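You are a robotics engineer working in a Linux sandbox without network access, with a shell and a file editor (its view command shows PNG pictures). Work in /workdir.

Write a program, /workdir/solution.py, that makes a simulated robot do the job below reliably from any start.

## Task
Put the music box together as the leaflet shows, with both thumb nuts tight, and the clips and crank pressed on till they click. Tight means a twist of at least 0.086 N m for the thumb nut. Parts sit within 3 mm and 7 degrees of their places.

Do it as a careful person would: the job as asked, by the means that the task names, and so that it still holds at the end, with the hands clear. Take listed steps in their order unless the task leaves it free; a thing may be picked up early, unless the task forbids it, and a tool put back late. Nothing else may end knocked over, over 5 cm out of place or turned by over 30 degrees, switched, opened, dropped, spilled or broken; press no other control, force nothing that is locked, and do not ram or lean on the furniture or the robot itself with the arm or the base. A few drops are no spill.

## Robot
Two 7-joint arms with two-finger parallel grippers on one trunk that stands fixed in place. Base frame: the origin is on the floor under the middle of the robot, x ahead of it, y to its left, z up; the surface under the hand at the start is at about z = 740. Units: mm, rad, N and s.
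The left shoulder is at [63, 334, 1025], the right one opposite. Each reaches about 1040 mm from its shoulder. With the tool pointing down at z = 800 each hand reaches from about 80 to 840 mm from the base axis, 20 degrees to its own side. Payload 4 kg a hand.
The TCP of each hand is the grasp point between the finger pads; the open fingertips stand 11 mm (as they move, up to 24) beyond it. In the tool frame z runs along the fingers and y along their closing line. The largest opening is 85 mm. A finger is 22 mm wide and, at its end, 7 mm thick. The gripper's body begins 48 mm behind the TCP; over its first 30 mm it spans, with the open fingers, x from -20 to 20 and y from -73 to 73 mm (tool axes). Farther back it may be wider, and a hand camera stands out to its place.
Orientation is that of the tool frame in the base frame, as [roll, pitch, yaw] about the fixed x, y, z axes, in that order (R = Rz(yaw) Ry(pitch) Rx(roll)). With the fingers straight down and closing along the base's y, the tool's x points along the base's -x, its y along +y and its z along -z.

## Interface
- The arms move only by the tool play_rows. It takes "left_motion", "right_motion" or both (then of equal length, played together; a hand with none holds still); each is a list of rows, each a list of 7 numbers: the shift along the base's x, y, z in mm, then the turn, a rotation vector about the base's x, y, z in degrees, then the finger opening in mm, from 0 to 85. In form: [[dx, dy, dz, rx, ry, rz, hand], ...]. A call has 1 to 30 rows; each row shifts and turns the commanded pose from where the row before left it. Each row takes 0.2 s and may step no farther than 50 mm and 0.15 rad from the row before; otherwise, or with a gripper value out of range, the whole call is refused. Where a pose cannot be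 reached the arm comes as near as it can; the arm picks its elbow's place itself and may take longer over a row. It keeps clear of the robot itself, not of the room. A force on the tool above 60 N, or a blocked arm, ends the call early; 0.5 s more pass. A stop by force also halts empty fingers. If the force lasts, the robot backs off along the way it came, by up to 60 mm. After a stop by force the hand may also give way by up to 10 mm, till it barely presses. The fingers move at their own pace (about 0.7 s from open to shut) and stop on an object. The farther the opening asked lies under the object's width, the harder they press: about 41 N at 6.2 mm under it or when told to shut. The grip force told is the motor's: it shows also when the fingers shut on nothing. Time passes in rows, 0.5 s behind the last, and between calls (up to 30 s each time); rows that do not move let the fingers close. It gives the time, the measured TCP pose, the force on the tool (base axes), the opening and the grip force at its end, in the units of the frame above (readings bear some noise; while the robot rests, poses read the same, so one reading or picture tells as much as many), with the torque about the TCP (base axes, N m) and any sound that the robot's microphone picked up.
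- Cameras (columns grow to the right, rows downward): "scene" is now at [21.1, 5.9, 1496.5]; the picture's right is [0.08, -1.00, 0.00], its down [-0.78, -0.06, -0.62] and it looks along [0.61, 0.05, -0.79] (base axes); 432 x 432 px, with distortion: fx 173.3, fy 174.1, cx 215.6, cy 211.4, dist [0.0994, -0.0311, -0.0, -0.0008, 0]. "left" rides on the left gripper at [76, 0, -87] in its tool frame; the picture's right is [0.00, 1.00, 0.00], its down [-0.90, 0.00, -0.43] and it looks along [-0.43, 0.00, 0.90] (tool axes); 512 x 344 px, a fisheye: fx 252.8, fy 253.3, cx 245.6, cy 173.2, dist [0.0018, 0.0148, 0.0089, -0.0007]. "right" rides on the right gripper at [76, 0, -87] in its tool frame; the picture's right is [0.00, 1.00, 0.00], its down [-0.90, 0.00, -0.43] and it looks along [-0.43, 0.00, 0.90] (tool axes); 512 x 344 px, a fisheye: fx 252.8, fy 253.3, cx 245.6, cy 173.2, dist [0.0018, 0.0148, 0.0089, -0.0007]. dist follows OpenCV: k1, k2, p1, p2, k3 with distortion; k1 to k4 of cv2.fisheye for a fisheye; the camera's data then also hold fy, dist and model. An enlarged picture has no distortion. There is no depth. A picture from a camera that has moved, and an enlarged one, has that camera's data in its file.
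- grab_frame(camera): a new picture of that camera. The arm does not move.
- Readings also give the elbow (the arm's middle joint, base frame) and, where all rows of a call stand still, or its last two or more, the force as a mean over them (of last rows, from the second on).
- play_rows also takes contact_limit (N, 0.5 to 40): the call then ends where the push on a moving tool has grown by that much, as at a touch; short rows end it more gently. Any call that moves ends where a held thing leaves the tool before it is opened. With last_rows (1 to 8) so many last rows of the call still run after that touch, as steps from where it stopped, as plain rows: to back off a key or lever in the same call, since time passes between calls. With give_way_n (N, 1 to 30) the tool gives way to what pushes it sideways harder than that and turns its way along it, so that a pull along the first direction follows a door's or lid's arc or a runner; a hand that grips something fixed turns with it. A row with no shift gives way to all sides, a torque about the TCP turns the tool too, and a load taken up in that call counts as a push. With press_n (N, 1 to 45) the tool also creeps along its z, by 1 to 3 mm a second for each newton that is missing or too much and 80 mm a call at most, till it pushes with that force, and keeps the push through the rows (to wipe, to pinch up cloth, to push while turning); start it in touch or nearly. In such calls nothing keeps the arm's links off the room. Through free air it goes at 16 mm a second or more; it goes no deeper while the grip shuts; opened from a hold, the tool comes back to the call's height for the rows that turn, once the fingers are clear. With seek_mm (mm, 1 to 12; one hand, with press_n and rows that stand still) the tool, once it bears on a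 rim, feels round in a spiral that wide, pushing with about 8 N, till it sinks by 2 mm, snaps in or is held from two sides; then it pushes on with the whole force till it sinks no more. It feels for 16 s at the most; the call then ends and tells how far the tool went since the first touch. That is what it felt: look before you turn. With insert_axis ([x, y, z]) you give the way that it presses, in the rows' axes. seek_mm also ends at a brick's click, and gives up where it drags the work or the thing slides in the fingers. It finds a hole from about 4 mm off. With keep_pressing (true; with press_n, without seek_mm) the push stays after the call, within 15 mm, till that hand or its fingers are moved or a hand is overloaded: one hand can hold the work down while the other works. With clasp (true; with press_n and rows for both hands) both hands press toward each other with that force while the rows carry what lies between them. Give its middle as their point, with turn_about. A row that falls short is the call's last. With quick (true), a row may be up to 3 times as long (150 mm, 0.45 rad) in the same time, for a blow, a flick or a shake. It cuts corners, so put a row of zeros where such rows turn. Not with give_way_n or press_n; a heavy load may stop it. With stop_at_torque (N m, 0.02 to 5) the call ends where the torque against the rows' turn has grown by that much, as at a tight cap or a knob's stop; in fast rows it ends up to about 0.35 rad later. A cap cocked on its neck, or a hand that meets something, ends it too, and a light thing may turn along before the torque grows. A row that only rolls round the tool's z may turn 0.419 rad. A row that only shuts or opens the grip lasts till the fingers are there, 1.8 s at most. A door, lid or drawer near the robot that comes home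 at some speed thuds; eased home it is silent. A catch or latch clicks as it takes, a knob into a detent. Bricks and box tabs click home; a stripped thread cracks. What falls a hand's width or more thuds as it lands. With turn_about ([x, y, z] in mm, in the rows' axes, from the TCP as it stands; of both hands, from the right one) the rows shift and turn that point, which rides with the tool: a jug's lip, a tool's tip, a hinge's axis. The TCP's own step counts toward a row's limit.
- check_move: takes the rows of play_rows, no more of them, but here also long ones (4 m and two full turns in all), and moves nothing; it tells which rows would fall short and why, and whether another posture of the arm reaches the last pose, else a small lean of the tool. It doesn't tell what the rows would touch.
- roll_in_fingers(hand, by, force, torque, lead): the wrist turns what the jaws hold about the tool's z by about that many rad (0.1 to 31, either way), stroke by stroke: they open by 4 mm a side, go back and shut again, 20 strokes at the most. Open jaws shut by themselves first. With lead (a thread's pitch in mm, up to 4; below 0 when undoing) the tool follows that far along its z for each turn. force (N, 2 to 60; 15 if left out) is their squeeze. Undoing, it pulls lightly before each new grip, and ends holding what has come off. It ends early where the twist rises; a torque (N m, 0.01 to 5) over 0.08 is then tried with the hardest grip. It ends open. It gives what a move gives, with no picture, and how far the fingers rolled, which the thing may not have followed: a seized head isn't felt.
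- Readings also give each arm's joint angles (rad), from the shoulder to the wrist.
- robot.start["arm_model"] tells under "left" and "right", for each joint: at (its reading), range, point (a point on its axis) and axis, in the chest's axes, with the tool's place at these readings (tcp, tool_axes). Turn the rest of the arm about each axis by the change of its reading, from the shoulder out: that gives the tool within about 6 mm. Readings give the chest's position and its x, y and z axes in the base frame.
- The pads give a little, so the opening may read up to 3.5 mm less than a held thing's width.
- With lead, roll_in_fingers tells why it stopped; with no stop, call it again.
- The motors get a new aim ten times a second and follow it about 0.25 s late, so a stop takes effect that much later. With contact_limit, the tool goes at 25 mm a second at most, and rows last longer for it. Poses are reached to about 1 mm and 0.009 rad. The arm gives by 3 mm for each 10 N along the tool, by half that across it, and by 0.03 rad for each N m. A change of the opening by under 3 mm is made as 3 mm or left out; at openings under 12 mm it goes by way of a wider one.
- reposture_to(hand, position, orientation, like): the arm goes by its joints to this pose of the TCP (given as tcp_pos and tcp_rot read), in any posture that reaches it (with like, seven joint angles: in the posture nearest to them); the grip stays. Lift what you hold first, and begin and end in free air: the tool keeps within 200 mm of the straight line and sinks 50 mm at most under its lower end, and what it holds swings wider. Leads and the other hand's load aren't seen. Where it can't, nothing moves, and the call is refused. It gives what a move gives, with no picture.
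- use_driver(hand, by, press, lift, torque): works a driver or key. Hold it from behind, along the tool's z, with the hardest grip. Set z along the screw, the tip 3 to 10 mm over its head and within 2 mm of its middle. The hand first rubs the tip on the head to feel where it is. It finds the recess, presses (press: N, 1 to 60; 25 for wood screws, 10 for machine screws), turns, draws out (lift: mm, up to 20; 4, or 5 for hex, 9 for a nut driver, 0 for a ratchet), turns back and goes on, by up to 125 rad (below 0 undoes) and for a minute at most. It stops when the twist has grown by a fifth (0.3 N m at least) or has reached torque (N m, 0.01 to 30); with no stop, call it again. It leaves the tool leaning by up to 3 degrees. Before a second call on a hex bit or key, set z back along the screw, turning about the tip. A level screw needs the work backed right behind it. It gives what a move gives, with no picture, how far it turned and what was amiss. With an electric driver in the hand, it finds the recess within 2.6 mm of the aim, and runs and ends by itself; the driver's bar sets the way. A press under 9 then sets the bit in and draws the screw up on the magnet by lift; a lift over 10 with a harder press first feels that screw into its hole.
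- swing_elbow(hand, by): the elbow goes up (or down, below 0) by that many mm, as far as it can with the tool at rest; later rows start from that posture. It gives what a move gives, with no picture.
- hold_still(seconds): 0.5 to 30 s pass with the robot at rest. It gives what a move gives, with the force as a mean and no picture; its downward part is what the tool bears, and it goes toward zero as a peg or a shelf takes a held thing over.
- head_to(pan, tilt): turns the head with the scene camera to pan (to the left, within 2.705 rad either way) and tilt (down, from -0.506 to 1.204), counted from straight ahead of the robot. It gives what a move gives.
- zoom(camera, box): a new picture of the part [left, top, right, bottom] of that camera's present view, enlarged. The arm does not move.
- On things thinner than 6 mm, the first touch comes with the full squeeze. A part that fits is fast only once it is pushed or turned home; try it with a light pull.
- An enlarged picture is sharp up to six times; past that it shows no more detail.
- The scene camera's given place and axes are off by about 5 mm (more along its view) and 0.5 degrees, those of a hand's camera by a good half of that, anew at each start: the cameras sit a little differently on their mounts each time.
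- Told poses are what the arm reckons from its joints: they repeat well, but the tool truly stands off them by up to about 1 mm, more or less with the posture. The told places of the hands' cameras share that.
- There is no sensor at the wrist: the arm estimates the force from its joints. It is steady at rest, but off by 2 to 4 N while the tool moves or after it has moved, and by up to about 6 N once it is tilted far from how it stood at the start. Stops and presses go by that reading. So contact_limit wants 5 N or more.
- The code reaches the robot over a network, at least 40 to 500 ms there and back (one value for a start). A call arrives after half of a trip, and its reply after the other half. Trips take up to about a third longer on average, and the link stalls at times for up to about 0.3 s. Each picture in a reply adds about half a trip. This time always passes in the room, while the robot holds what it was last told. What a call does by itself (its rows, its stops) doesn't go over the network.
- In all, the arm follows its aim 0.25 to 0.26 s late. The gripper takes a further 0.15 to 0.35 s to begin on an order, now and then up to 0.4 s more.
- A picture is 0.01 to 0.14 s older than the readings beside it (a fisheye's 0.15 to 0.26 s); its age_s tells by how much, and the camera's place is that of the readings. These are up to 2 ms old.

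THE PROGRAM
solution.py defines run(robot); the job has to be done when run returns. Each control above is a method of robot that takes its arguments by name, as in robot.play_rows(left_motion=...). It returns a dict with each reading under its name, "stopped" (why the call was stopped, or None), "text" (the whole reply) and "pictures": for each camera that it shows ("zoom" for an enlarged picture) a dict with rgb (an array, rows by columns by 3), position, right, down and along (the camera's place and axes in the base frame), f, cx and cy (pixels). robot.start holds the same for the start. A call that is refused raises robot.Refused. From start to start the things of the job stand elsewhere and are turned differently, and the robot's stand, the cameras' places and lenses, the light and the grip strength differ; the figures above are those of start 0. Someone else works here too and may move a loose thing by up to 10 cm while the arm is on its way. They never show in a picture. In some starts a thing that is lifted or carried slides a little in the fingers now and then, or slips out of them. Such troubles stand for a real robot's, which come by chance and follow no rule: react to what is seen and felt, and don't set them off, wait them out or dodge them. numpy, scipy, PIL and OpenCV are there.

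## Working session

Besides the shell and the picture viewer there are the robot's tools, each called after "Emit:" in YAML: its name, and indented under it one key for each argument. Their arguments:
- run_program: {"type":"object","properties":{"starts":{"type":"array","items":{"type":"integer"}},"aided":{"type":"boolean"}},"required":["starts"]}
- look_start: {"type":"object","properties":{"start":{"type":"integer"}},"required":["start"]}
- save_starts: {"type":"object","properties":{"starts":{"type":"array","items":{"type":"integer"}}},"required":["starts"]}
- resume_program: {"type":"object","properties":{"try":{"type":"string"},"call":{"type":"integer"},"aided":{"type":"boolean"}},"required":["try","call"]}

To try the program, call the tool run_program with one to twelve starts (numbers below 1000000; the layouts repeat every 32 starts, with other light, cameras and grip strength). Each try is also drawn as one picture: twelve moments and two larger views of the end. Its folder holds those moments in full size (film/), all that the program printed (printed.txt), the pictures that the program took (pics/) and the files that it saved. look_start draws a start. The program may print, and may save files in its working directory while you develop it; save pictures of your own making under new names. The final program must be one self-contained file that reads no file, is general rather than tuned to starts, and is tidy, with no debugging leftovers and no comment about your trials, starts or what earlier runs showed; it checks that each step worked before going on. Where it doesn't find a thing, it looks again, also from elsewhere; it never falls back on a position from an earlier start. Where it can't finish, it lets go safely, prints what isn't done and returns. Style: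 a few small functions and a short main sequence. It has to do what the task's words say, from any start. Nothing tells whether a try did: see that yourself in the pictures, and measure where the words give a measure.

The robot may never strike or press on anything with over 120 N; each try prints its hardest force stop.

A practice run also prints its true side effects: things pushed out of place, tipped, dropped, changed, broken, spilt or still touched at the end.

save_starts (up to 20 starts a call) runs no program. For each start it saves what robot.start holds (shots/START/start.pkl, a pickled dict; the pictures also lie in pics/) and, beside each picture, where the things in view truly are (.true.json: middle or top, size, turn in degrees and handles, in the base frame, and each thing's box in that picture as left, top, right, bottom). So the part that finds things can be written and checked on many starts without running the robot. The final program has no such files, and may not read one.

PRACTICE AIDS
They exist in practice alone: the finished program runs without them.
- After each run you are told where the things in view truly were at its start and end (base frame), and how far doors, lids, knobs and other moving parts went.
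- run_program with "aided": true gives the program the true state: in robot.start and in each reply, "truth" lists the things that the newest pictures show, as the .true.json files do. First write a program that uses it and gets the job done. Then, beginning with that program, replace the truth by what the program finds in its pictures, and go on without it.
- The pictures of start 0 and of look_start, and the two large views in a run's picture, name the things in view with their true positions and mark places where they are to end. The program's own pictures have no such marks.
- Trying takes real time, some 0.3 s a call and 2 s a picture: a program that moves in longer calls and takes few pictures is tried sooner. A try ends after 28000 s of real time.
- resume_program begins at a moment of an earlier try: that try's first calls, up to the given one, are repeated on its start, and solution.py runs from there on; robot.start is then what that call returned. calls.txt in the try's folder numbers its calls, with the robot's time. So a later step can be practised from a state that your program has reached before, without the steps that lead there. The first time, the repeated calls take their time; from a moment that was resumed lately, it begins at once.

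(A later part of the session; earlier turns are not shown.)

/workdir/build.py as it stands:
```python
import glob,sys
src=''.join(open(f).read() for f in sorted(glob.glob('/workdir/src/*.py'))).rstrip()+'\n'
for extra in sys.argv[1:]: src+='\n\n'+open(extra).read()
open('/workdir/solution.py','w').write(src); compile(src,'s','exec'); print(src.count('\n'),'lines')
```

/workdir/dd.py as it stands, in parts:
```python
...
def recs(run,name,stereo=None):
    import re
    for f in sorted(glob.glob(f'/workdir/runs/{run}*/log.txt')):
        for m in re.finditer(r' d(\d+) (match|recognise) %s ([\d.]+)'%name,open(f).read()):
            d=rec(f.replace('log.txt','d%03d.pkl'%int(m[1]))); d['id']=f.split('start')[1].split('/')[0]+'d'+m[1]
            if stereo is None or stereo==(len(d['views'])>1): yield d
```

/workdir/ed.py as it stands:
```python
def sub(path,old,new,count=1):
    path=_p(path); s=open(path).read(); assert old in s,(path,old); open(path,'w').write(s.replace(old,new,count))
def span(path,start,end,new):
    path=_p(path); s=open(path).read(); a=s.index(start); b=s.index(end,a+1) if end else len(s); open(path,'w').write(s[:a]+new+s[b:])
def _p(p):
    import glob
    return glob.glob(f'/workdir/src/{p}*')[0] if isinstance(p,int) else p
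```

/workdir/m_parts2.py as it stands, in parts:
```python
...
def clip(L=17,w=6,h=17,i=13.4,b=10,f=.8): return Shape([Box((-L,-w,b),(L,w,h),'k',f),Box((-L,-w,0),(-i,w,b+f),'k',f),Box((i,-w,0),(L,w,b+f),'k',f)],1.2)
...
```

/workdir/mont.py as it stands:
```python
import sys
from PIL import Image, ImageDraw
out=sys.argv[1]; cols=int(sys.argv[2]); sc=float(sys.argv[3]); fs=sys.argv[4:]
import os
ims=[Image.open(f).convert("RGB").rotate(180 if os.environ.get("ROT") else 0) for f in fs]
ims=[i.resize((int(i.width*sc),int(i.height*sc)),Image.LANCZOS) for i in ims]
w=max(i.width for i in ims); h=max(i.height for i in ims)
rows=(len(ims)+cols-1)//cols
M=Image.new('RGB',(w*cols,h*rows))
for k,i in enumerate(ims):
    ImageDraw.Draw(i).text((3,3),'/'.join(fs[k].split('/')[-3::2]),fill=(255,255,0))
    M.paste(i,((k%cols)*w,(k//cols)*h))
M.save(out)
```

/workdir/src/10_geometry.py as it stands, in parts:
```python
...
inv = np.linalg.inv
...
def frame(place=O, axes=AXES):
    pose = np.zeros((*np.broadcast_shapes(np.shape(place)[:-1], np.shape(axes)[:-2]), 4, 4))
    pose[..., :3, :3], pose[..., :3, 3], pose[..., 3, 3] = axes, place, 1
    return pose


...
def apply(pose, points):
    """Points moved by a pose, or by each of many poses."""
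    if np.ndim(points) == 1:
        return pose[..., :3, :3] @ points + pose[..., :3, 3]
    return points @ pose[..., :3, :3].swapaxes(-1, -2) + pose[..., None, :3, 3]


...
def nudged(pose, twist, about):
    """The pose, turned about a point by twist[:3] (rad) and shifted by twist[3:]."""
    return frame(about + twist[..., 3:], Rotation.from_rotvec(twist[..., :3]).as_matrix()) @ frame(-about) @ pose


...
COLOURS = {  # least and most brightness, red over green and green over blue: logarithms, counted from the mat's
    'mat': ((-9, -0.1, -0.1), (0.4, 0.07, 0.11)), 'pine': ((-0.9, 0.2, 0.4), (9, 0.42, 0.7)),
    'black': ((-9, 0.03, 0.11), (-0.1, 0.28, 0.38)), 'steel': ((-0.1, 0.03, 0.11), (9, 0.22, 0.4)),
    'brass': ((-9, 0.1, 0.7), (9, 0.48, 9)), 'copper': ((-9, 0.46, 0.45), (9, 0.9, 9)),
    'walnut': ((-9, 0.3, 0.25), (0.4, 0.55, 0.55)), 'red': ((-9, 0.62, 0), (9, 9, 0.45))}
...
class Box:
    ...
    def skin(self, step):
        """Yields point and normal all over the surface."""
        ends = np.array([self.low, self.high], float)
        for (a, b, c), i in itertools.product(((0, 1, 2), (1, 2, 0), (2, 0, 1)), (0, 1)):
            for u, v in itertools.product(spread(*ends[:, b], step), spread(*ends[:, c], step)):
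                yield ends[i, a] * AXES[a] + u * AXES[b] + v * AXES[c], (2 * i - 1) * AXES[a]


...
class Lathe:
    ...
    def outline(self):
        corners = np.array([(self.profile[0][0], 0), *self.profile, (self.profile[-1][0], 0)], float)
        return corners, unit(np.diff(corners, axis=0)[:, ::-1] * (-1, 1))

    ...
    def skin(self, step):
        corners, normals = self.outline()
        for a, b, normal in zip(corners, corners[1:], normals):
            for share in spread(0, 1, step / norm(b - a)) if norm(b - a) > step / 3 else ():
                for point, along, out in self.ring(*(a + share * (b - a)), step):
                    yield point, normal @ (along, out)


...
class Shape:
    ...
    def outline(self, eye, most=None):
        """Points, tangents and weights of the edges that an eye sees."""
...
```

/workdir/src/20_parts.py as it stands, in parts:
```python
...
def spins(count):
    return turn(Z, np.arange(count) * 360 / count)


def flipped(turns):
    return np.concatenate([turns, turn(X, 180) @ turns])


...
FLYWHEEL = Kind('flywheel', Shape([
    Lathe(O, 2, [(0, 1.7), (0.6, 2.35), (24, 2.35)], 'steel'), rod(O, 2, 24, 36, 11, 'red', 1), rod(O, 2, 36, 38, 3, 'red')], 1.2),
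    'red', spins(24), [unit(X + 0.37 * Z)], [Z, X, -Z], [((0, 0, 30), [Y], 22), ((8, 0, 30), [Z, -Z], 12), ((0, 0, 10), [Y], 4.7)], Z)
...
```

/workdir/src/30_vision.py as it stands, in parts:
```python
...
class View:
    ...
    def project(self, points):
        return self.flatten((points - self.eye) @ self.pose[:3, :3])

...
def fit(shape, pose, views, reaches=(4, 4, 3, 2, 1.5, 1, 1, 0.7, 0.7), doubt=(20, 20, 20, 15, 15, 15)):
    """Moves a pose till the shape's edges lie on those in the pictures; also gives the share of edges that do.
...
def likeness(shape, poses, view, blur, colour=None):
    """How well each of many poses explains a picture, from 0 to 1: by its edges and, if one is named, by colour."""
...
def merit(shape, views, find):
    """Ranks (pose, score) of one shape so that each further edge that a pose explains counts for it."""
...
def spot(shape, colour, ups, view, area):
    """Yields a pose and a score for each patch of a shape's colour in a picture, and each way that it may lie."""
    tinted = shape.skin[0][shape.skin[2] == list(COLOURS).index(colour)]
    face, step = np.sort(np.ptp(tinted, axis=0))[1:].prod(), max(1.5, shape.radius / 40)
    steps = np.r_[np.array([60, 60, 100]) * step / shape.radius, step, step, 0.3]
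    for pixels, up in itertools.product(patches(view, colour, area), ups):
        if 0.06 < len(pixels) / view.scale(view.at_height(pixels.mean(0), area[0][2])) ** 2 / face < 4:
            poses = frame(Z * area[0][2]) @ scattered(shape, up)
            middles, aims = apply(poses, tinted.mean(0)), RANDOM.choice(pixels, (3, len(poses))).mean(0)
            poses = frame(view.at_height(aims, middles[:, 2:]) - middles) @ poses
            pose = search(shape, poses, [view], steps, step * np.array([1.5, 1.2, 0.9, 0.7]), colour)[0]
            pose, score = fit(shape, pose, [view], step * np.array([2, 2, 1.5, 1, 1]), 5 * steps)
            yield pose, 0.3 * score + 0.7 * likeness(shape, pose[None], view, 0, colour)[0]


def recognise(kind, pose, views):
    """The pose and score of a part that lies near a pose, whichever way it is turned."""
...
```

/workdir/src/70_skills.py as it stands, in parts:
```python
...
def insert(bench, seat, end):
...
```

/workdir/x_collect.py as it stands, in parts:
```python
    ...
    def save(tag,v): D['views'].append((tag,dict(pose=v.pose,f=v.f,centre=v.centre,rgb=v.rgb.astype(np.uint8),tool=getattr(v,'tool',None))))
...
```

```bash
cd /workdir && cat src/70_skills.py
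```

```text
# ---------------------------------------------------------------- taking and carrying

HOVER = 45
GIVE = 0.15     # how far the arm gives for each newton
PITCH = 1.0     # of the studs' thread
TIGHT = 0.15    # N m, with a margin over what the task asks for


@dataclass(eq=False)
class Hold:
    """A part in a hand."""
    arm: Arm
    part: Part
    grasp: np.ndarray   # the tool's pose in the part's frame
    width: float
    fast: bool = False  # whether the part needs no more than to sit in its seat

    def load(self):
        cloud = self.part.kind.shape.cloud
        return apply(inv(self.grasp), cloud[::len(cloud) // 400 + 1])

    def holds(self):
        """Whether the part is still between the fingers; notes where that puts it."""
        self.part.pose = self.arm.pose @ inv(self.grasp)
        return self.arm.read('finger_gap') > 2 and self.arm.read('grip_force') > 10


def look(bench):
    """Measures how the held part sits in the fingers."""
    hold, kind = bench.hold, bench.hold.part.kind
    if not hold.holds():
        raise Trouble(f'the {kind.name} is not in the fingers')
    view, = behind([hold.arm.picture(hold.part.middle, kind.shape.radius + 4)], bench.screens(1, hold.part))
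    pose, score = in_hand(kind, inv(hold.grasp), view.within(view.tool))
    if score < 0.5:
        raise Trouble(f'the {kind.name} sits badly in the fingers')
    hold.grasp = inv(pose)


def grip(bench, part, arm, grasp, width):
    """Comes down on a part, looks once more and shuts the fingers on it."""
    kind, terrain, tool = part.kind, Terrain(bench.things(part)), part.pose @ grasp
    play = min((7, 5, PLAY), key=lambda play: min(terrain.crowding(raised(tool, [1]), width, play)[0], 10 * play) - play / 100)
    bench.travel(arm, backed(tool, HOVER), width + 2 * play)
    views = behind([arm.picture(part.middle, kind.shape.radius + 8)], bench.screens(-2, part))
    pose, score = match(kind.shape, part.pose, views, (2, 2, 2, 2, 2, 0.8), fine=0.5)
    if score < 0.55 and (not bench.doubt(part) or score < 0.35):
        raise Trouble(f'the {kind.name} is no longer where it was')
    part.pose, part.measured = kind.like(pose, part.pose), False
    arm.glide(backed(part.pose @ grasp, 30))
    if arm.feel(part.pose @ grasp) > 3:
        raise Trouble(f'the fingers do not get down round the {kind.name}')
    arm.set_gap(0)
    if abs(arm.read('finger_gap') - width) > 4:
        arm.set_gap(max(width, arm.read('finger_gap')) + 2 * PLAY)
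        raise Trouble(f'the fingers missed the {kind.name}')
    bench.hold = Hold(arm, part, inv(part.pose) @ arm.pose, width)


def lift(arm):
    arm.feel(backed(arm.pose, 30), 15)


def pick_up(bench):
    """Lifts the gripped part, aslant if it lies on the table under an overhang, and measures how it is held."""
    hold = bench.hold
    shifts = np.multiply.outer((0, 12, 24) if hold.part.middle[2] < 35 else [0], spins(8)[:, :3, 0]).reshape(-1, 3)
    tools = frame(shifts) @ backed(hold.arm.pose, 30)
    room = Terrain(bench.things(hold.part)).room(tools, np.vstack([*hand_points(hold.width, 0), hold.load()]), 2)
    hold.arm.feel(tools[np.argmax(np.minimum(room, 0))], 15)
    look(bench)


def let_go(bench):
    """Opens the fingers, if they hold something, and lifts them clear."""
    hold, bench.hold = bench.hold, None
    if hold:
        hold.holds()
        hold.arm.set_gap(max(hold.width + 2 * PLAY, hold.arm.read('finger_gap') + 3))
        lift(hold.arm)


def set_down(bench, rest):
    hold = bench.hold
    bench.travel(hold.arm, raised(rest, 30) @ hold.grasp)
    with suppress(Trouble):
        look(bench)
        hold.arm.glide(raised(rest, 20) @ hold.grasp)
    hold.arm.feel(raised(rest, -2) @ hold.grasp)
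    let_go(bench)


def unload(bench):
    """Sets the held part down on a free place, or takes note that it has fallen."""
    hold, arm, part = bench.hold, bench.hold.arm, bench.hold.part
    terrain = Terrain(bench.things(part))
    if hold.holds():
        rests = (rests_for(part.kind, terrain, part.pose)[:, None] @ part.kind.twins).reshape(-1, 4, 4)
        tools, bench.offered = raised(rests, 3) @ hold.grasp, None
        set_down(bench, rests[np.argmin(np.minimum(terrain.effort(arm, tools, hold.width), 10 + arm.strain(tools) + tools[:, 2, 2]))])
    else:
        bench.hold, part.pose = None, raised(part.pose, -terrain.room(part.pose, part.kind.shape.cloud, 0))


def draw_out(bench, part):
    """Draws a part, under the shut fingertips, away from the things that hem it in."""
    terrain, cloud = Terrain(bench.things(part)), apply(part.pose, part.kind.shape.cloud)
    ways, level = 35 * spins(16)[:, :3, 0], min(terrain.room(frame(), cloud, 0), 0)
    blocked = sum(terrain.room(frame(share * ways), cloud, 0) < level - 2 for share in (0.3, 0.6, 1))
    room = sum(np.minimum(terrain.room(frame(ways), cloud, margin), 0) for margin in (12, 26, 40))
    way = ways[np.argmax(room - 300 * blocked - norm((part.middle + ways + 120 * X) * (1, 0.3, 0)) / 3)]
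    top = cloud[np.argmax(cloud[:, 2] - norm(cloud - part.middle - way / 20) / 4)]
    arm, tools = bench.nearest_arm(top), touches(top, -Z)
    cost = sum(terrain.effort(arm, frame(shift) @ tools, 0, 0) for shift in (O, way))
    if cost.min() < np.inf:
        bench.travel(arm, raised(tools[np.argmin(cost)], 12))
        arm.feel(raised(arm.pose, -15))
        arm.press(-Z, 8, way)


def recover(bench):
    """Gets the hands empty and off the work after a step has gone wrong."""
    for arm in bench.busy:
        lift(arm)
    if bench.hold:
        unload(bench)
    if any(part.measured for part in bench.parts):
        bench.find_case()


# ---------------------------------------------------------------- fitting

@dataclass(eq=False)
class Seat:
    """Where on the case a part belongs."""
    kind: Kind
    pose: np.ndarray
    inward: np.ndarray      # the way that the part goes in
    depth: float            # how far out it first meets its seat
    short: float            # how far out the hand that brings it leaves off
    fasten: object          # what does the rest
    button: tuple = None    # the point of the part that is pushed on
    asides: tuple = ()      # how far aside further tries are aimed, if it is not to feel round for its way in
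    sights: tuple = ()      # points of the case to look at as well, where the seat alone does not show how it stands
    spins: tuple = (0,)     # by how many degrees it may be turned about its z

    def out(self, distance):
        return frame(np.multiply.outer(distance, -self.inward))

    def goals(self, distance):
        return self.out(distance) @ self.pose @ turn(Z, self.spins)

    def unfit(self, grasps):
        """The cost of grasps for this seat: a nut has to lie on the tool's axis and stand out of the fingers."""
        if self.kind is not NUT:
            return 0
        middle = inv(grasps)[..., :3, 3]
        return (beyond(norm(middle[..., :2]), 0, 2.2) + beyond(norm(grasps[..., :2, 2]), 0, 0.09)
                + beyond(tip_of(22) - middle[..., 2], 5, 7.2))

    def costs(self, bench, terrain):
        """How hard it is to bring the part in, for each goal, arm and grasp."""
        cost = np.mean([[efforts(bench.arms, terrain, self.kind, bench.case @ goal) for goal in self.goals(distance)]
                        for distance in (self.short, self.depth + 12)], 0).min(1) + self.unfit(grasps_of(self.kind)[0])
        cost[:, [arm.outward * self.inward[1] > 0 for arm in bench.arms]] = np.inf
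        return cost + (np.array(self.spins)[:, None, None] / 40) ** 2


@contextmanager
def steadied(bench, worker):
    """Meanwhile the other hand holds the case down, by the clip on its own side."""
    arm, = (arm for arm in bench.arms if arm is not worker)
    terrain = Terrain([*bench.things(), (HAND, worker.pose)])
    tools = touches(apply(bench.case, np.array([*POSTS[arm.outward < 0], 85.5])), -Z)
    tools = tools[arm.outward * tools[:, 1, 2] < -0.45]
    tool = tools[np.argmin(terrain.effort(arm, raised(tools, 8), 0, 0))]
    arm.set_gap(0)
    bench.fixtures.append((HAND, tool))
    try:
        arm.glide(*route(arm, terrain, raised(tool, 8)))
        arm.feel(raised(tool, -3))
        arm.press(-Z, 40)
        arm.press(-Z, 40, GIVE * (arm.base[:3, :3] @ arm.read('force')) * (1, 1, 0), keep_pressing=True)
        yield
    finally:
        bench.fixtures.pop()
        arm.glide(raised(arm.pose, 30), pace=8)
        arm.glide(frame((0, 150 * arm.outward, 80)) @ arm.pose)
        arm.go_home()


def line_up(bench, seat, end):
    """Brings the held part by sight to 3 mm before its seat, on its way to a pose on the case."""
    hold, arm = bench.hold, bench.hold.arm
    look(bench)
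    if seat.unfit(hold.grasp) == np.inf:
        raise Trouble(f'the {seat.kind.name} has slid in the fingers')
    sights = [(end[:3, 3], 110), *((np.array(point), 45) for point in seat.sights)]
    case = bench.sight_case([arm.picture(apply(bench.case, point), radius) for point, radius in sights])
    start = case @ seat.out(seat.depth - seat.short + 3) @ end @ hold.grasp
    if norm((start - arm.pose)[:3, 3]) > 20:
        bench.travel(arm, seat.out(9) @ start)
    arm.glide(start, pace=8)


def feel_in(bench, seat):
    """Feels the lined-up part into its seat, or draws it back again; tells whether it is in."""
    hold, arm = bench.hold, bench.hold.arm
    start, inward, way = arm.pose, bench.case[:3, :3] @ seat.inward, seat.depth - seat.short + 3

    def gone():
        return dot((arm.pose - start)[:3, 3], inward)

    arm.play(frame((way + 1) * inward) @ start, pace=2, pause=2, contact_limit=7)
    for force in (10, 14):
        if gone() < way - 2.2 and hold.holds() and not seat.asides:
            arm.press(inward, force, seek_mm=2.5)
        elif 7 < gone() < way - 2.2:
            arm.feel(frame((way - gone()) * inward) @ arm.pose, force)
    inside = hold.holds() and gone() > way - 2.2 and norm(np.cross((arm.pose - start)[:3, 3], inward)) < 5.5
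    if not inside or gone() > way + 2:
        arm.glide(frame(((way if inside else -2) - gone()) * inward) @ arm.pose, pace=4)
    return inside


def insert(bench, seat, end):
    line_up(bench, seat, end)
    for aside in (O, *(seat.asides or (O, O))):
        line_up(bench, seat, frame(aside) @ end)
        if feel_in(bench, seat):
            return
    raise Trouble(f'the {seat.kind.name} does not go in')


def bear_on(arm, inward, forces):
    """Presses harder and harder till something clicks, and eases off. The last newtons come from the arm's own give."""
    for force in itertools.takewhile(lambda _: not arm.link.clicked, forces):
        arm.press(inward, min(force, 45))
        if force > 45 and not arm.link.clicked:
            arm.play(frame(2 * GIVE * (force - 45) * inward) @ arm.pose, pace=0.5, pause=3)
    arm.press(inward, 4)


def push(bench, seat, hold, forces):
    """Pushes on a part with the shut fingers."""
    arm, inward, terrain = hold.arm, bench.case[:3, :3] @ seat.inward, Terrain(bench.things())
    here, home = (apply(pose, np.array(seat.button)) for pose in (hold.part.pose, bench.case @ seat.pose))
    tools, out = touches(home, inward), max(dot(home - here, inward), 2.5)
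    cost = sum(terrain.effort(arm, frame(-(out + gap) * inward) @ tools, 0, 0) for gap in (5, 10))
    tool = tools[np.argmin(cost + apart(tools, arm.pose) / 150)]
    bench.travel(arm, frame(-(out + 10) * inward) @ tool)
    if arm.feel(frame(6 * inward) @ tool) > 2.5:
        bear_on(arm, inward, forces)
    arm.glide(frame(-20 * inward) @ arm.pose, pace=6)


def leave(bench, seat, hold):
    """For parts that their weight keeps in place."""
    if not bench.hold:
        bench.offered = None
        raise Trouble(f'the {seat.kind.name} does not sit right')
    let_go(bench)


def push_on(bench, seat, hold):
    """Lets a part go and pushes it on with the fingertips till it clicks."""
    let_go(bench)
    if not bench.link.clicked:
        push(bench, seat, hold, (20, 33, 45, 52))


def press_on(bench, seat, hold):
    """The same, after a first try in the grip, with less force than would make the fingers slide."""
    if bench.hold:
        bear_on(hold.arm, bench.case[:3, :3] @ seat.inward, (16, 24))
    push_on(bench, seat, hold)


def slide_home(bench, seat, hold):
    forces = [12] if bench.hold else [25]
    let_go(bench)
    push(bench, seat, hold, forces)


def screw_down(bench, seat, hold):
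    """Turns a nut down its stud till it is tight, after backing it off if this is not the first go."""
    arm, stopped = hold.arm, None
    if not bench.hold:
        grip(bench, hold.part, arm, hold.grasp, hold.width)
        bench.link.call('roll_in_fingers', hand=arm.name, by=-8, lead=-PITCH, force=40)
    for _ in range(3):
        stopped = stopped or bench.link.call('roll_in_fingers', hand=arm.name, by=20, lead=PITCH, torque=TIGHT)['stopped']
    hold.fast = 'torque' in str(stopped)
    let_go(bench)


def sits_home(bench, seat, hold):
    """Looks, from a second side if in doubt, whether a part is all the way in its seat."""
    arm, part, kind, cloud = hold.arm, hold.part, seat.kind, apply(seat.pose, seat.kind.shape.cloud)
    point = apply(bench.case, cloud[~CASE.contains(cloud)].mean(0))
    for doubt in (np.full(3, 2), 2 + np.abs(seat.inward) * seat.depth / 3):
        views = bench.hand_pictures(point, max(kind.shape.radius + 14, 55), part, arm)
        case = bench.sight_case([*views, arm.picture(apply(bench.case, 45 * Z), 130)])
        home = kind.like(case @ seat.pose, part.pose)
        pose, score = match(kind.shape, home, behind(views, bench.screens(-1, part)), (3, 3, 3, *doubt), fine=0.5)
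        part.pose = kind.like(pose, home) if score > 0.5 else home
        shift = (part.pose - home)[:3, 3] @ case[:3, :3]
        in_line = score > 0.5 and norm(np.cross(shift, seat.inward)) < (2 if kind is CLIP else 4.5)
        out = -dot(shift, seat.inward) if in_line else np.inf
        if out < 2.5 and apart(part.pose, home) < 6:
            return True
        bench.poor_eyes.append(views[0].eye)
    if out > seat.depth - 2:
        bench.offered = None
        raise Trouble(f'the {kind.name} is not in its seat')
    return False


def secure(bench, seat, hold, end=None):
    """Puts a part in, if it is still held, and fastens it; the case is held down against a push from the side."""
    with nullcontext() if seat.inward[2] else steadied(bench, hold.arm):
        bench.link.clicked = False
        if bench.hold:
            insert(bench, seat, end)
        seat.fasten(bench, seat, hold)


def mount(bench, seat, end):
    """Brings the held part to a pose on the case, and fastens it."""
    hold, arm = bench.hold, bench.hold.arm
    bench.travel(arm, raised(bench.case @ end, 105 - apply(end, seat.kind.shape.cloud)[:, 2].min()) @ hold.grasp)
    bench.offered, bench.link.clicked, hold.fast = hold, False, seat.kind not in (CLIP, CRANK, NUT)
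    look(bench)
    bench.sight_case([arm.picture(apply(bench.case, end[:3, 3]), 150)])
    bench.travel(arm, bench.case @ seat.out(seat.depth - seat.short + 12) @ end @ hold.grasp)
    secure(bench, seat, hold, end)


def finish(bench, seat):
    """Works on the part in a seat till it is heard or seen to be home."""
    hold = bench.offered
    for tries in itertools.count():
        home = bench.link.clicked or sits_home(bench, seat, hold)
        if tries == 2 or bench.link.clicked or home and hold.fast:
            break
        bench.clear()
        secure(bench, seat, hold)
    if not home:
        raise Stuck(f'the {seat.kind.name} does not go home')
    if not bench.link.clicked and not hold.fast:
        print(f'The {seat.kind.name} looks home, but has given no sign that it is fast.')
    bench.offered, hold.part.pose, hold.part.measured, hold.part.fitted = None, bench.case @ seat.pose, True, True
    return hold


def choose(bench, seat):
    """The loose part that lies on the case or else is easiest to bring to a seat, and its next move."""
    loose, options = [part for part in bench.parts if part.kind is seat.kind and not part.fitted], []
    if not loose:
        raise Trouble(f'the {seat.kind.name} is nowhere to be seen')
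    for part in [part for part in loose if part.middle[2] > 40] or loose:
        terrain, goals = Terrain(bench.things(part)), bench.case @ seat.goals(seat.short)
        options.append((part, plan(bench.arms, terrain, seat.kind, part.pose, goals, seat.costs(bench, terrain))))
    part, move = min(options, key=lambda option: option[1].cost)
    if move.cost == np.inf:
        if bench.doubt(part):
            draw_out(bench, part)
        raise Trouble(f'no hand can get at the {seat.kind.name} as it lies')
    return part, move


def fill(bench, seat):
    """Takes a part to a seat, by way of rests if it has to be turned over or change hands, and mounts it."""
    for _ in range(7):
        if bench.offered:
            return finish(bench, seat)
        bench.locate(seat.kind)
        part, move = choose(bench, seat)
        grip(bench, part, move.arm, move.grasp, move.width)
        pick_up(bench)
        if move.last:
            mount(bench, seat, inv(bench.case) @ move.end)
        else:
            set_down(bench, move.end)
    raise Trouble(f'the {seat.kind.name} does not come to lie well')


# ---------------------------------------------------------------- the job

SEATS = [
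    Seat(CYLINDER, frame((18, -6, 70)), -Z, 10, 0, leave),
    *(Seat(CLIP, frame((*post, 68.5)), -Z, 7.5, 2.5, press_on, (0, 0, 17), tuple(np.outer((-1, 1, 0, -2, 2, 0), 0.6 * X)))
      for post in POSTS),
    Seat(FLYWHEEL, frame((*BUSH, 46)), -Z, 16, 0, leave),
    Seat(BLOCK, frame((-34, -8, 56)), -Z, 36, 0, leave),
    Seat(COMB, frame((-34, -8, 66)), -Z, 16, 7, leave),
    *(Seat(NUT, frame((*stud, 79.5)), -Z, 10, 6, screw_down) for stud in STUDS),
    Seat(DRAWER, frame((-68, 0, 10.4)), X, 66, 31, slide_home, (-18.2, 0, 12),
         tuple(way * side for way in (1, 2) for side in (1.2 * Y, -1.2 * Y, 0.9 * Z, -0.9 * Z)), ((-55, 95, 42), (-55, -95, 42))),
    Seat(CRANK, frame((18, -112.5, 69.7), np.column_stack([-Z, X, -Y])), Y, 12.5, 2.5, push_on, (0, 0, 17.2),
         tuple(-1.5 * turn(Y, (30, -30, 90, -90, 150, -150))[:, :3, 2]), spins=(0, -15, 15, -30, 30)),
    Seat(COVER, frame(39 * Z), -Z, 50, 0, leave)]


def insist(bench, step, *arguments):
    """Does a step; after a mishap it frees the hands and begins that step again."""
    mishap, bench.poor_eyes, bench.doubts = None, [], []
    for _ in range(10):
        try:
            if mishap:
                print(f'Trying again: {mishap}.')
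                recover(bench)
            return step(bench, *arguments)
        except Stuck:
            raise
        except Trouble as trouble:
            mishap = trouble
    raise mishap


def survey(bench):
    """Finds the kit, and measures where each of its parts lies."""
    insist(bench, Bench.find_board)
    bench.sort_out(bench.head_pictures(), 0.53)
    for arm in bench.arms:
        insist(bench, Bench.align, arm)
    for kind in KIT:
        insist(bench, Bench.locate, kind)


def press_again(bench, done):
    """After something has popped off: presses on what has clicked before, and strikes off what has left its seat."""
    bench.link.popped = False
    for seat in [seat for seat in done if seat.kind in (CLIP, CRANK)]:
        try:
            sits_home(bench, seat, done[seat])
            bench.clear()
            secure(bench, seat, done[seat])
        except Trouble:
            part = done.pop(seat).part
            part.fitted = part.measured = False


def run(robot):
    bench, done = Bench(robot), {}
    try:
        survey(bench)
        while seat := next((seat for seat in SEATS if seat not in done), None):
            done[seat] = insist(bench, fill, seat)
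            if bench.link.popped:
                press_again(bench, done)
        print('The music box is put together.')
    except Trouble as trouble:
        print(f'Stopped: {trouble}. Not fitted: {", ".join(seat.kind.name for seat in SEATS if seat not in done)}.')
        with suppress(Trouble):
            recover(bench)
    with suppress(Trouble):
        let_go(bench)
        bench.clear()
```

```bash
cd /workdir && python3 build.py dbg.py && cat dv.py && cat > t_fly.py <<'E'
from dd import *
np.set_printoptions(precision=2,suppress=True,linewidth=200)
K=FLYWHEEL; shape=K.shape
for d in recs('015','flywheel',True):
    if d['args'] or d['id'] not in('1d12','10d12'): continue
    views=d['views']
    flips = frame(shape.middle) @ flipped(spins(2)) @ frame(-shape.middle)
    p,s=recognise(K,d['pose'],views)
    for nm,f in (('right',fit(shape,d['pose'],views,(1,.7))),('found',(p,s))):
        print(d['id'],nm,f[1],merit(shape,views,f),[likeness(shape,f[0][None],v,.5,K.colour)[0] for v in views],f[0][:3,2],apply(f[0],shape.middle))
    import cv2
    from PIL import Image
    ims=[]
    for v in views:
        im=(255*(v.rgb/255)**.75).astype(np.uint8).copy()
        for pose,c in ((d['pose'],(0,255,0)),(p,(255,0,255))):
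            q=apply(pose,shape.outline(apply(inv(pose),v.eye))[0])
            for u,w in v.project(q): cv2.circle(im,(int(u*16),int(w*16)),12,c,-1,cv2.LINE_AA,4)
        ims.append(cv2.resize(im,(512,512)))
    Image.fromarray(np.hstack(ims)).save(f'v/f{d["id"]}.png')
E
OMP_NUM_THREADS=1 python3 t_fly.py; rm -f v/a.png; python3 mont.py v/a.png 1 1 v/f1d12.png v/f10d12.png
```

```text
1854 lines
# dev: loads src and adds drawing + dimension fitting
from dev import *
import os
for _f in sorted(glob.glob('/workdir/src/*.py')): exec(compile(open(_f).read(),_f,'exec'))
def draw(view,items,crop=None,size=500,gamma=.75):
    pts=[]
    for shape,pose in items:
        p,t,w=shape.outline(apply(inv(pose),view.eye)); p=apply(pose,p); s=view.shows(p); pts.append((view.project(p[s]),w[s]))
    im=(255*(view.rgb/255)**gamma).astype(np.uint8)
    if crop and len(pts[0][0]):
        a=pts[0][0]; c=(a.min(0)+a.max(0))/2; h=(a.max(0)-a.min(0)).max()/2*crop
    else: c=view.size/2; h=view.size.max()/2
    k=size/2/h; M=np.array([[k,0,size/2-k*c[0]],[0,k,size/2-k*c[1]]])
    im=cv2.warpAffine(im,M,(size,size),flags=cv2.INTER_CUBIC)
    for a,w in pts:
        for (u,v),ww in zip(a@M[:,:2].T+M[:,2],w): cv2.circle(im,(int(u*16),int(v*16)),10,(0,255,0) if ww>.9 else (255,0,255),-1,cv2.LINE_AA,4)
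    return im
def fit_dims(make,dims,groups,free,iters=4,reaches=(2,1.5,1,.7),faint=.02):
    """groups: list of [pose,[views]]; each has own pose"""
    dims=dict(dims)
    for it in range(iters):
        sh=make(**dims); reach=reaches[min(it,len(reaches)-1)]
        alt=[make(**{**dims,k:dims[k]+.02}) for k in free]
        H=np.eye(len(free))/2**2; g=np.zeros(len(free))
        from scipy.spatial import cKDTree
        sc=[]
        for G in groups:
            G[0],s=fit(sh,G[0],G[1],(reach*1.5,reach,reach)); sc.append(s)
            rows=[];ws=[];es=[]
            for i,v in enumerate(G[1]):
                mid=apply(G[0],sh.middle); px=max(reach*v.scale(mid),2.5)
                p,r,e,w,c=edge_errors(sh,G[0],v,px)
                J=[]
                for a in alt:
                    q=apply(G[0],a.outline(apply(inv(G[0]),v.eye))[0]); d,ix=cKDTree(q).query(p)
                    J.append(np.where(d<.1,dot(q[ix]-p,r)/.02,0))
                ex=np.zeros((len(p),3*len(G[1]))); ex[:,3*i:3*i+3]=r
                rows.append(np.c_[np.array(J).T,np.cross(p-mid,r),r,ex]); ws.append(w*c/(e**2+(.3*px)**2)); es.append(e)
            A=np.vstack(rows);w=np.concatenate(ws);e=np.concatenate(es); n=len(free)
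            N=A.T@(A*w[:,None]); b=A.T@(e*w); N[n:,n:]+=np.diag(np.r_[np.ones(6)*1e-2,np.ones(3*len(G[1]))*25]); 
            K=N[:n,n:]@inv(N[n:,n:]); H+=N[:n,:n]-K@N[n:,:n]; g+=b[:n]-K@b[n:]
        st=np.linalg.solve(H,g)
        for k,s in zip(free,st): dims[k]+=float(s)
    sd=np.sqrt(np.diag(inv(H)))
    print(' '.join(f'{k}={dims[k]:.2f}({s:.2f})' for k,s in zip(free,sd)),'\nscores',np.array(sc))
    return dims
1d12 right 0.9055159751352012 177.35533242549062 [np.float64(0.7330064078368737), np.float64(0.8111797556000632)] [0. 0. 1.] [-121.77 -152.03   19.66]
1d12 found 0.9094878943900825 178.91702876044246 [np.float64(0.7321936213360652), np.float64(0.8011393486722144)] [0. 0. 1.] [-121.78 -152.03   19.65]
10d12 right 0.8657469595928551 161.91086106424515 [np.float64(0.707742951543696), np.float64(0.677300070359299)] [-0.  0.  1.] [-153.78  -27.1    20.13]
10d12 found 0.8671248164124558 162.4294573933978 [np.float64(0.6959123873405257), np.float64(0.7142927032245598)] [-0.  0.  1.] [-153.79  -27.11   20.12]
```

View /workdir/v/a.png

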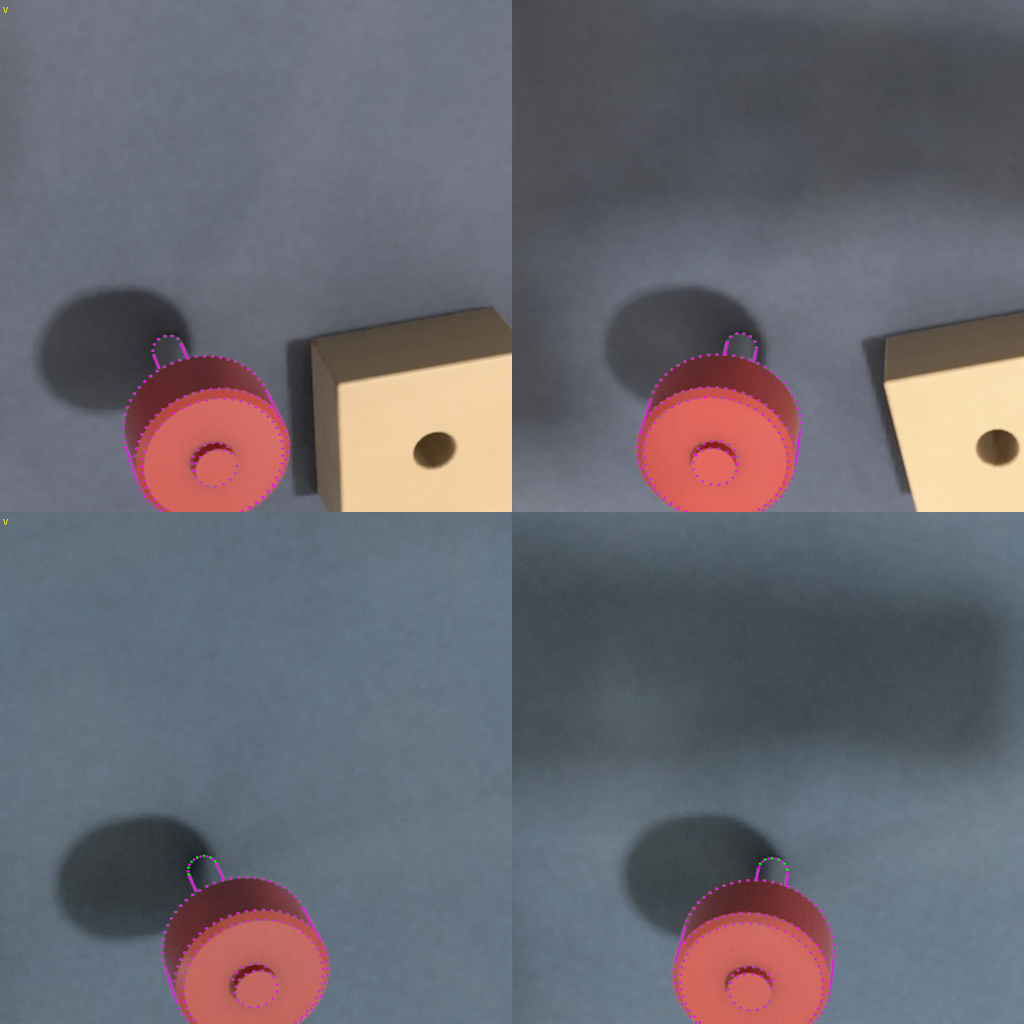

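```bash
cd /workdir && cat > t_fly.py <<'E'
from dd import *
np.set_printoptions(precision=2,suppress=True,linewidth=200)
K=FLYWHEEL; shape=K.shape; rng=np.random.default_rng(2)
for d in recs('015','flywheel',True):
    if d['args'] or d['id'] not in('1d12','10d12'): continue
    views=d['views']; mid=apply(d['pose'],shape.middle)
    f=fit(shape,d['pose'],views,(1,.7))
    print(d['id'],'right',round(f[1],2),round(merit(shape,views,f)),np.array([likeness(shape,f[0][None],v,.5,K.colour)[0] for v in views]),f[0][:3,2],mid, 'prior',apply(d['prior'],shape.middle))
    for i in range(6):
        prior=d['prior'] if i==0 else nudged(d['pose'],np.r_[rng.normal(size=3),np.clip(rng.normal(size=3),-1.5,1.5)*(6,6,9)],mid)
        f=recognise(K,prior,views)
        print('   found',round(f[1],2),round(merit(shape,views,f)),np.array([likeness(shape,f[0][None],v,.5,K.colour)[0] for v in views]),f[0][:3,2],apply(f[0],shape.middle),'from',apply(prior,shape.middle)-mid)
E
OMP_NUM_THREADS=1 python3 t_fly.py; sed -n '/^class Shape/,$p' src/10_geometry.py
```

```text
1d12 right 0.91 177 [0.73 0.81] [0. 0. 1.] [-121.7  -152.03   19.79] prior [-105.57 -163.18    9.18]
   found 0.91 178 [0.73 0.81] [0. 0. 1.] [-121.78 -152.03   19.65] from [ 16.13 -11.14 -10.61]
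   found 0.77 148 [0.6  0.57] [-0. -0. -1.] [-121.76 -152.     41.69] from [-9.   9.  10.3]
   found 0.9 177 [0.7  0.81] [0. 0. 1.] [-121.78 -152.02   19.65] from [-3.32  5.87 -2.8 ]
   found 0.91 176 [0.73 0.8 ] [0. 0. 1.] [-121.78 -152.03   19.64] from [-0.6   3.27 -5.46]
   found 0.91 179 [0.74 0.8 ] [0. 0. 1.] [-121.78 -152.03   19.65] from [1.13 1.98 3.69]
   found 0.91 176 [0.74 0.84] [0. 0. 1.] [-121.8  -152.03   19.61] from [ -9.   -9.  -13.5]
10d12 right 0.87 162 [0.71 0.68] [-0.  0.  1.] [-153.71  -27.11   20.25] prior [-136.13  -32.92    9.41]
   found 0.87 164 [0.7  0.73] [-0.  0.  1.] [-153.78  -27.1    20.14] from [ 17.58  -5.81 -10.83]
   found 0.87 165 [0.69 0.68] [-0.  0.  1.] [-153.8   -27.11   20.12] from [4.33 1.26 2.56]
   found 0.87 162 [0.66 0.72] [-0.  0.  1.] [-153.8   -27.13   20.11] from [-2.53  1.46 13.5 ]
   found 0.87 162 [0.7  0.65] [-0.  0.  1.] [-153.78  -27.1    20.13] from [ 5.82 -1.41 11.92]
   found 0.8 161 [0.56 0.57] [ 0.01 -0.   -1.  ] [-153.85  -27.07   42.19] from [-8.51  0.92 10.94]
   found 0.86 161 [0.75 0.66] [-0.  0.  1.] [-153.79  -27.1    20.11] from [ 1.64 -1.68 -6.94]
class Shape:
    """Solids that make one thing, with points a step apart along its edges and over its surface.

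    In a picture, its edges count little where they are weaker than faint, or farther off than rough (mm).
    """

    def __init__(self, solids, step=None, faint=0.02, rough=0.3):
        self.solids, self.faint, self.rough, self.aspects = solids, faint, rough, {}
        filled = [s for s in solids if s.colour]
        self.boxes = np.array([(s.low, s.high) for s in filled if isinstance(s, Box)], float).reshape(-1, 2, 3)
        self.rods = np.array([(*s.origin, *AXES[s.axis], a[0], b[0], min(a[1], b[1])) for s in filled if isinstance(s, Lathe)
                              for a, b in zip(s.profile, s.profile[1:]) if b[0] > a[0]], float).reshape(-1, 9)
        if step:
            self.sample_edges(step)
            self.sample_skin(filled, step * 1.3)

    def sample_edges(self, step):
        edges = [np.array(column, float) for column in zip(*(e for s in self.solids for e in s.edges(step)))]
        point, _, first, second, radius = edges
        over_first, over_second, over_both = (self.contains(point + 0.2 * (a * first + b * second))
                                              for a, b in ((1, -1), (-1, 1), (1, 1)))
        flat = dot(first, second) > 0.99
        inner = over_both & (over_first != over_second)
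        keep = (norm(first) == 0) | flat | inner | ~(over_first | over_second | over_both)
        first[inner & over_first] *= -1
        second[inner & over_second] *= -1
        radius[inner] = 0
        self.edges = [column[keep] for column in (*edges, flat)]

    def sample_skin(self, filled, step):
        point, normal, colour = map(np.array, zip(*((p, n, s.colour) for s in filled for p, n in s.skin(step))))
        keep = ~self.contains(point + 0.2 * normal)
        for hole in (s for s in self.solids if isinstance(s, Hole)):
            keep &= norm(point - hole.origin) > hole.radius + 0.5
        self.cloud = np.vstack([point[keep], self.edges[0][norm(self.edges[2]) > 0]])
        keep &= colour != 'glass'
        self.skin = point[keep], normal[keep], np.array([list(COLOURS).index(name) for name in colour[keep]])
        self.middle = (self.cloud.min(0) + self.cloud.max(0)) / 2
        self.radius = norm(self.cloud - self.middle).max()

    @cached_property
    def opaque(self):
        return Shape([solid for solid in self.solids if solid.colour != 'glass'])

    def distance(self, points):
        """How far points are outside the solids (below 0: inside)."""
        points = points[..., None, :]
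        out = np.maximum(self.boxes[:, 0] - points, points - self.boxes[:, 1])
        offset = points - self.rods[:, :3]
        along = dot(offset, self.rods[:, 3:6])
        across = norm(offset - along[..., None] * self.rods[:, 3:6]) - self.rods[:, 8]
        to_rods = np.maximum(across, np.maximum(self.rods[:, 6] - along, along - self.rods[:, 7]))
        return np.concatenate([norm(np.maximum(out, 0)) + np.minimum(out.max(-1), 0), to_rods], -1).min(-1)

    def contains(self, points):
        return self.distance(points) < 0

    def hides(self, points, eye, margin=0.0):
        """Which points the solids, grown by a margin, hide from an eye."""
        start = points[:, None]
        ray = eye - start + 1e-7
        a, b = (self.boxes[:, 0] - margin - start) / ray, (self.boxes[:, 1] + margin - start) / ray
        hidden = (np.maximum(np.minimum(a, b).max(-1), 0) < np.minimum(np.maximum(a, b).min(-1), 1)).any(1)
        if len(self.rods):
            offset, axis = start - self.rods[:, :3], self.rods[:, 3:6]
            at, rate = dot(offset, axis), dot(ray, axis)
            a, b = (self.rods[:, 6] - margin - at) / rate, (self.rods[:, 7] + margin - at) / rate
            square = dot(ray, ray) - rate ** 2 + 1e-9
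            middle = (at * rate - dot(offset, ray)) / square
            half = np.sqrt(np.maximum(middle ** 2 - (dot(offset, offset) - at ** 2 - (self.rods[:, 8] + margin) ** 2) / square, 0))
            hidden |= (np.maximum(np.maximum(np.minimum(a, b), middle - half), 0) < np.minimum(np.maximum(a, b), middle + half)).any(1)
        return hidden

    def outline(self, eye, most=None):
        """Points, tangents and weights of the edges that an eye sees."""
        point, tangent, first, second, radius, flat = self.edges
        sight = unit(eye - point)
        facing_first, facing_second = dot(first, sight), dot(second, sight)
        smooth = norm(first) == 0
        rim = smooth | (facing_first * facing_second < 0)
        chosen = np.flatnonzero(rim | (np.minimum(facing_first, facing_second) > 0.15))
        if most:
            chosen = chosen[::len(chosen) // most + 1]
        point, tangent, first, second, radius, flat, sight, smooth, rim = (c[chosen] for c in (*self.edges, sight, smooth, rim))
        both, across = first + second, np.cross(tangent, eye - point)
        nearness = smooth * radius / np.maximum(dot(across, across), 1)
        out = unit(unit(across) + nearness[:, None] * np.cross(across, tangent))
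        out = np.where(rim[:, None], out * np.where(smooth | (dot(out, both) > 0), 1, -1)[:, None], unit(both))
        probe = point + np.where(smooth[:, None], (radius[:, None] + 0.15) * out, 0.15 * both)
        seen = ~self.hides(probe, eye)
        weight = np.where(rim | flat, 1.0, np.where(dot(first, second) > 0.5, 0.2, 0.35))
        return (point + radius[:, None] * (out - both))[seen], tangent[seen], weight[seen]

    def aspect(self, index):
        """What shows from one of the sights: points on edges, a step along them, beside the shape, on it; its colours."""
        if index not in self.aspects:
            sight = SIGHTS[index]
            eye = self.middle + 600 * sight
            points, tangents, weights = self.outline(eye, 400)
            across = np.cross(tangents, sight)
            edges = drawn(weights * norm(across), SAMPLES)
            beside = np.vstack([points + side * (2 + self.radius / 25) * unit(across) for side in (1, -1)])
            beside = beside[drawn(~self.hides(beside + 0.5 * (beside - eye), eye, 1.5), SAMPLES)]
            skin, normals, colours = (column[::len(column) // 900 + 1] for column in self.skin)
            facing = np.maximum(normals @ sight, 0) * ~self.hides(skin + 0.2 * normals, eye)
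            shown = drawn(facing / np.sqrt(np.bincount(colours, facing)[colours] + 1), SAMPLES)
            self.aspects[index] = np.vstack([points[edges], points[edges] + tangents[edges], beside, skin[shown]]), colours[shown]
        return self.aspects[index]
```

```bash
cd /workdir && cat > /tmp/e.py <<'E'
import sys; sys.path.insert(0,'/workdir')
from ed import *
sub(10,'''    def distance(self, points):''','''    def tinted(self, colour):
        return self.skin[0][self.skin[2] == list(COLOURS).index(colour)]

    def distance(self, points):''')
sub(30,'''    tinted = shape.skin[0][shape.skin[2] == list(COLOURS).index(colour)]
''','''    tinted = shape.tinted(colour)
''')
sub(30,'''    flips = frame(shape.middle) @ flipped(spins(2)) @ frame(-shape.middle)
''','''    centre = frame(shape.tinted(kind.colour).mean(0))
    flips = centre @ flipped(spins(2)) @ inv(centre)
''')
E
python3 /tmp/e.py && (OMP_NUM_THREADS=1 python3 m_rec2.py 10 flywheel clip drawer nut > /tmp/r1.txt & OMP_NUM_THREADS=1 python3 m_rec2.py 10 crank comb block cylinder cover > /tmp/r2.txt; wait; cat /tmp/r1.txt /tmp/r2.txt)
```

```text
flywheel 0 of 10 6.2s |
clip 0 of 11 5.3s | 1d40:0.73 1d49:0.76 10d16:0.69 2d16:0.88 6d45:0.80
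drawer 0 of 10 6.3s |
nut 0 of 10 5.2s |
crank 0 of 10 7.9s |
comb 0 of 10 5.5s |
block 0 of 10 4.9s |
cylinder 0 of 10 4.5s |
cover 0 of 10 4.2s |
```

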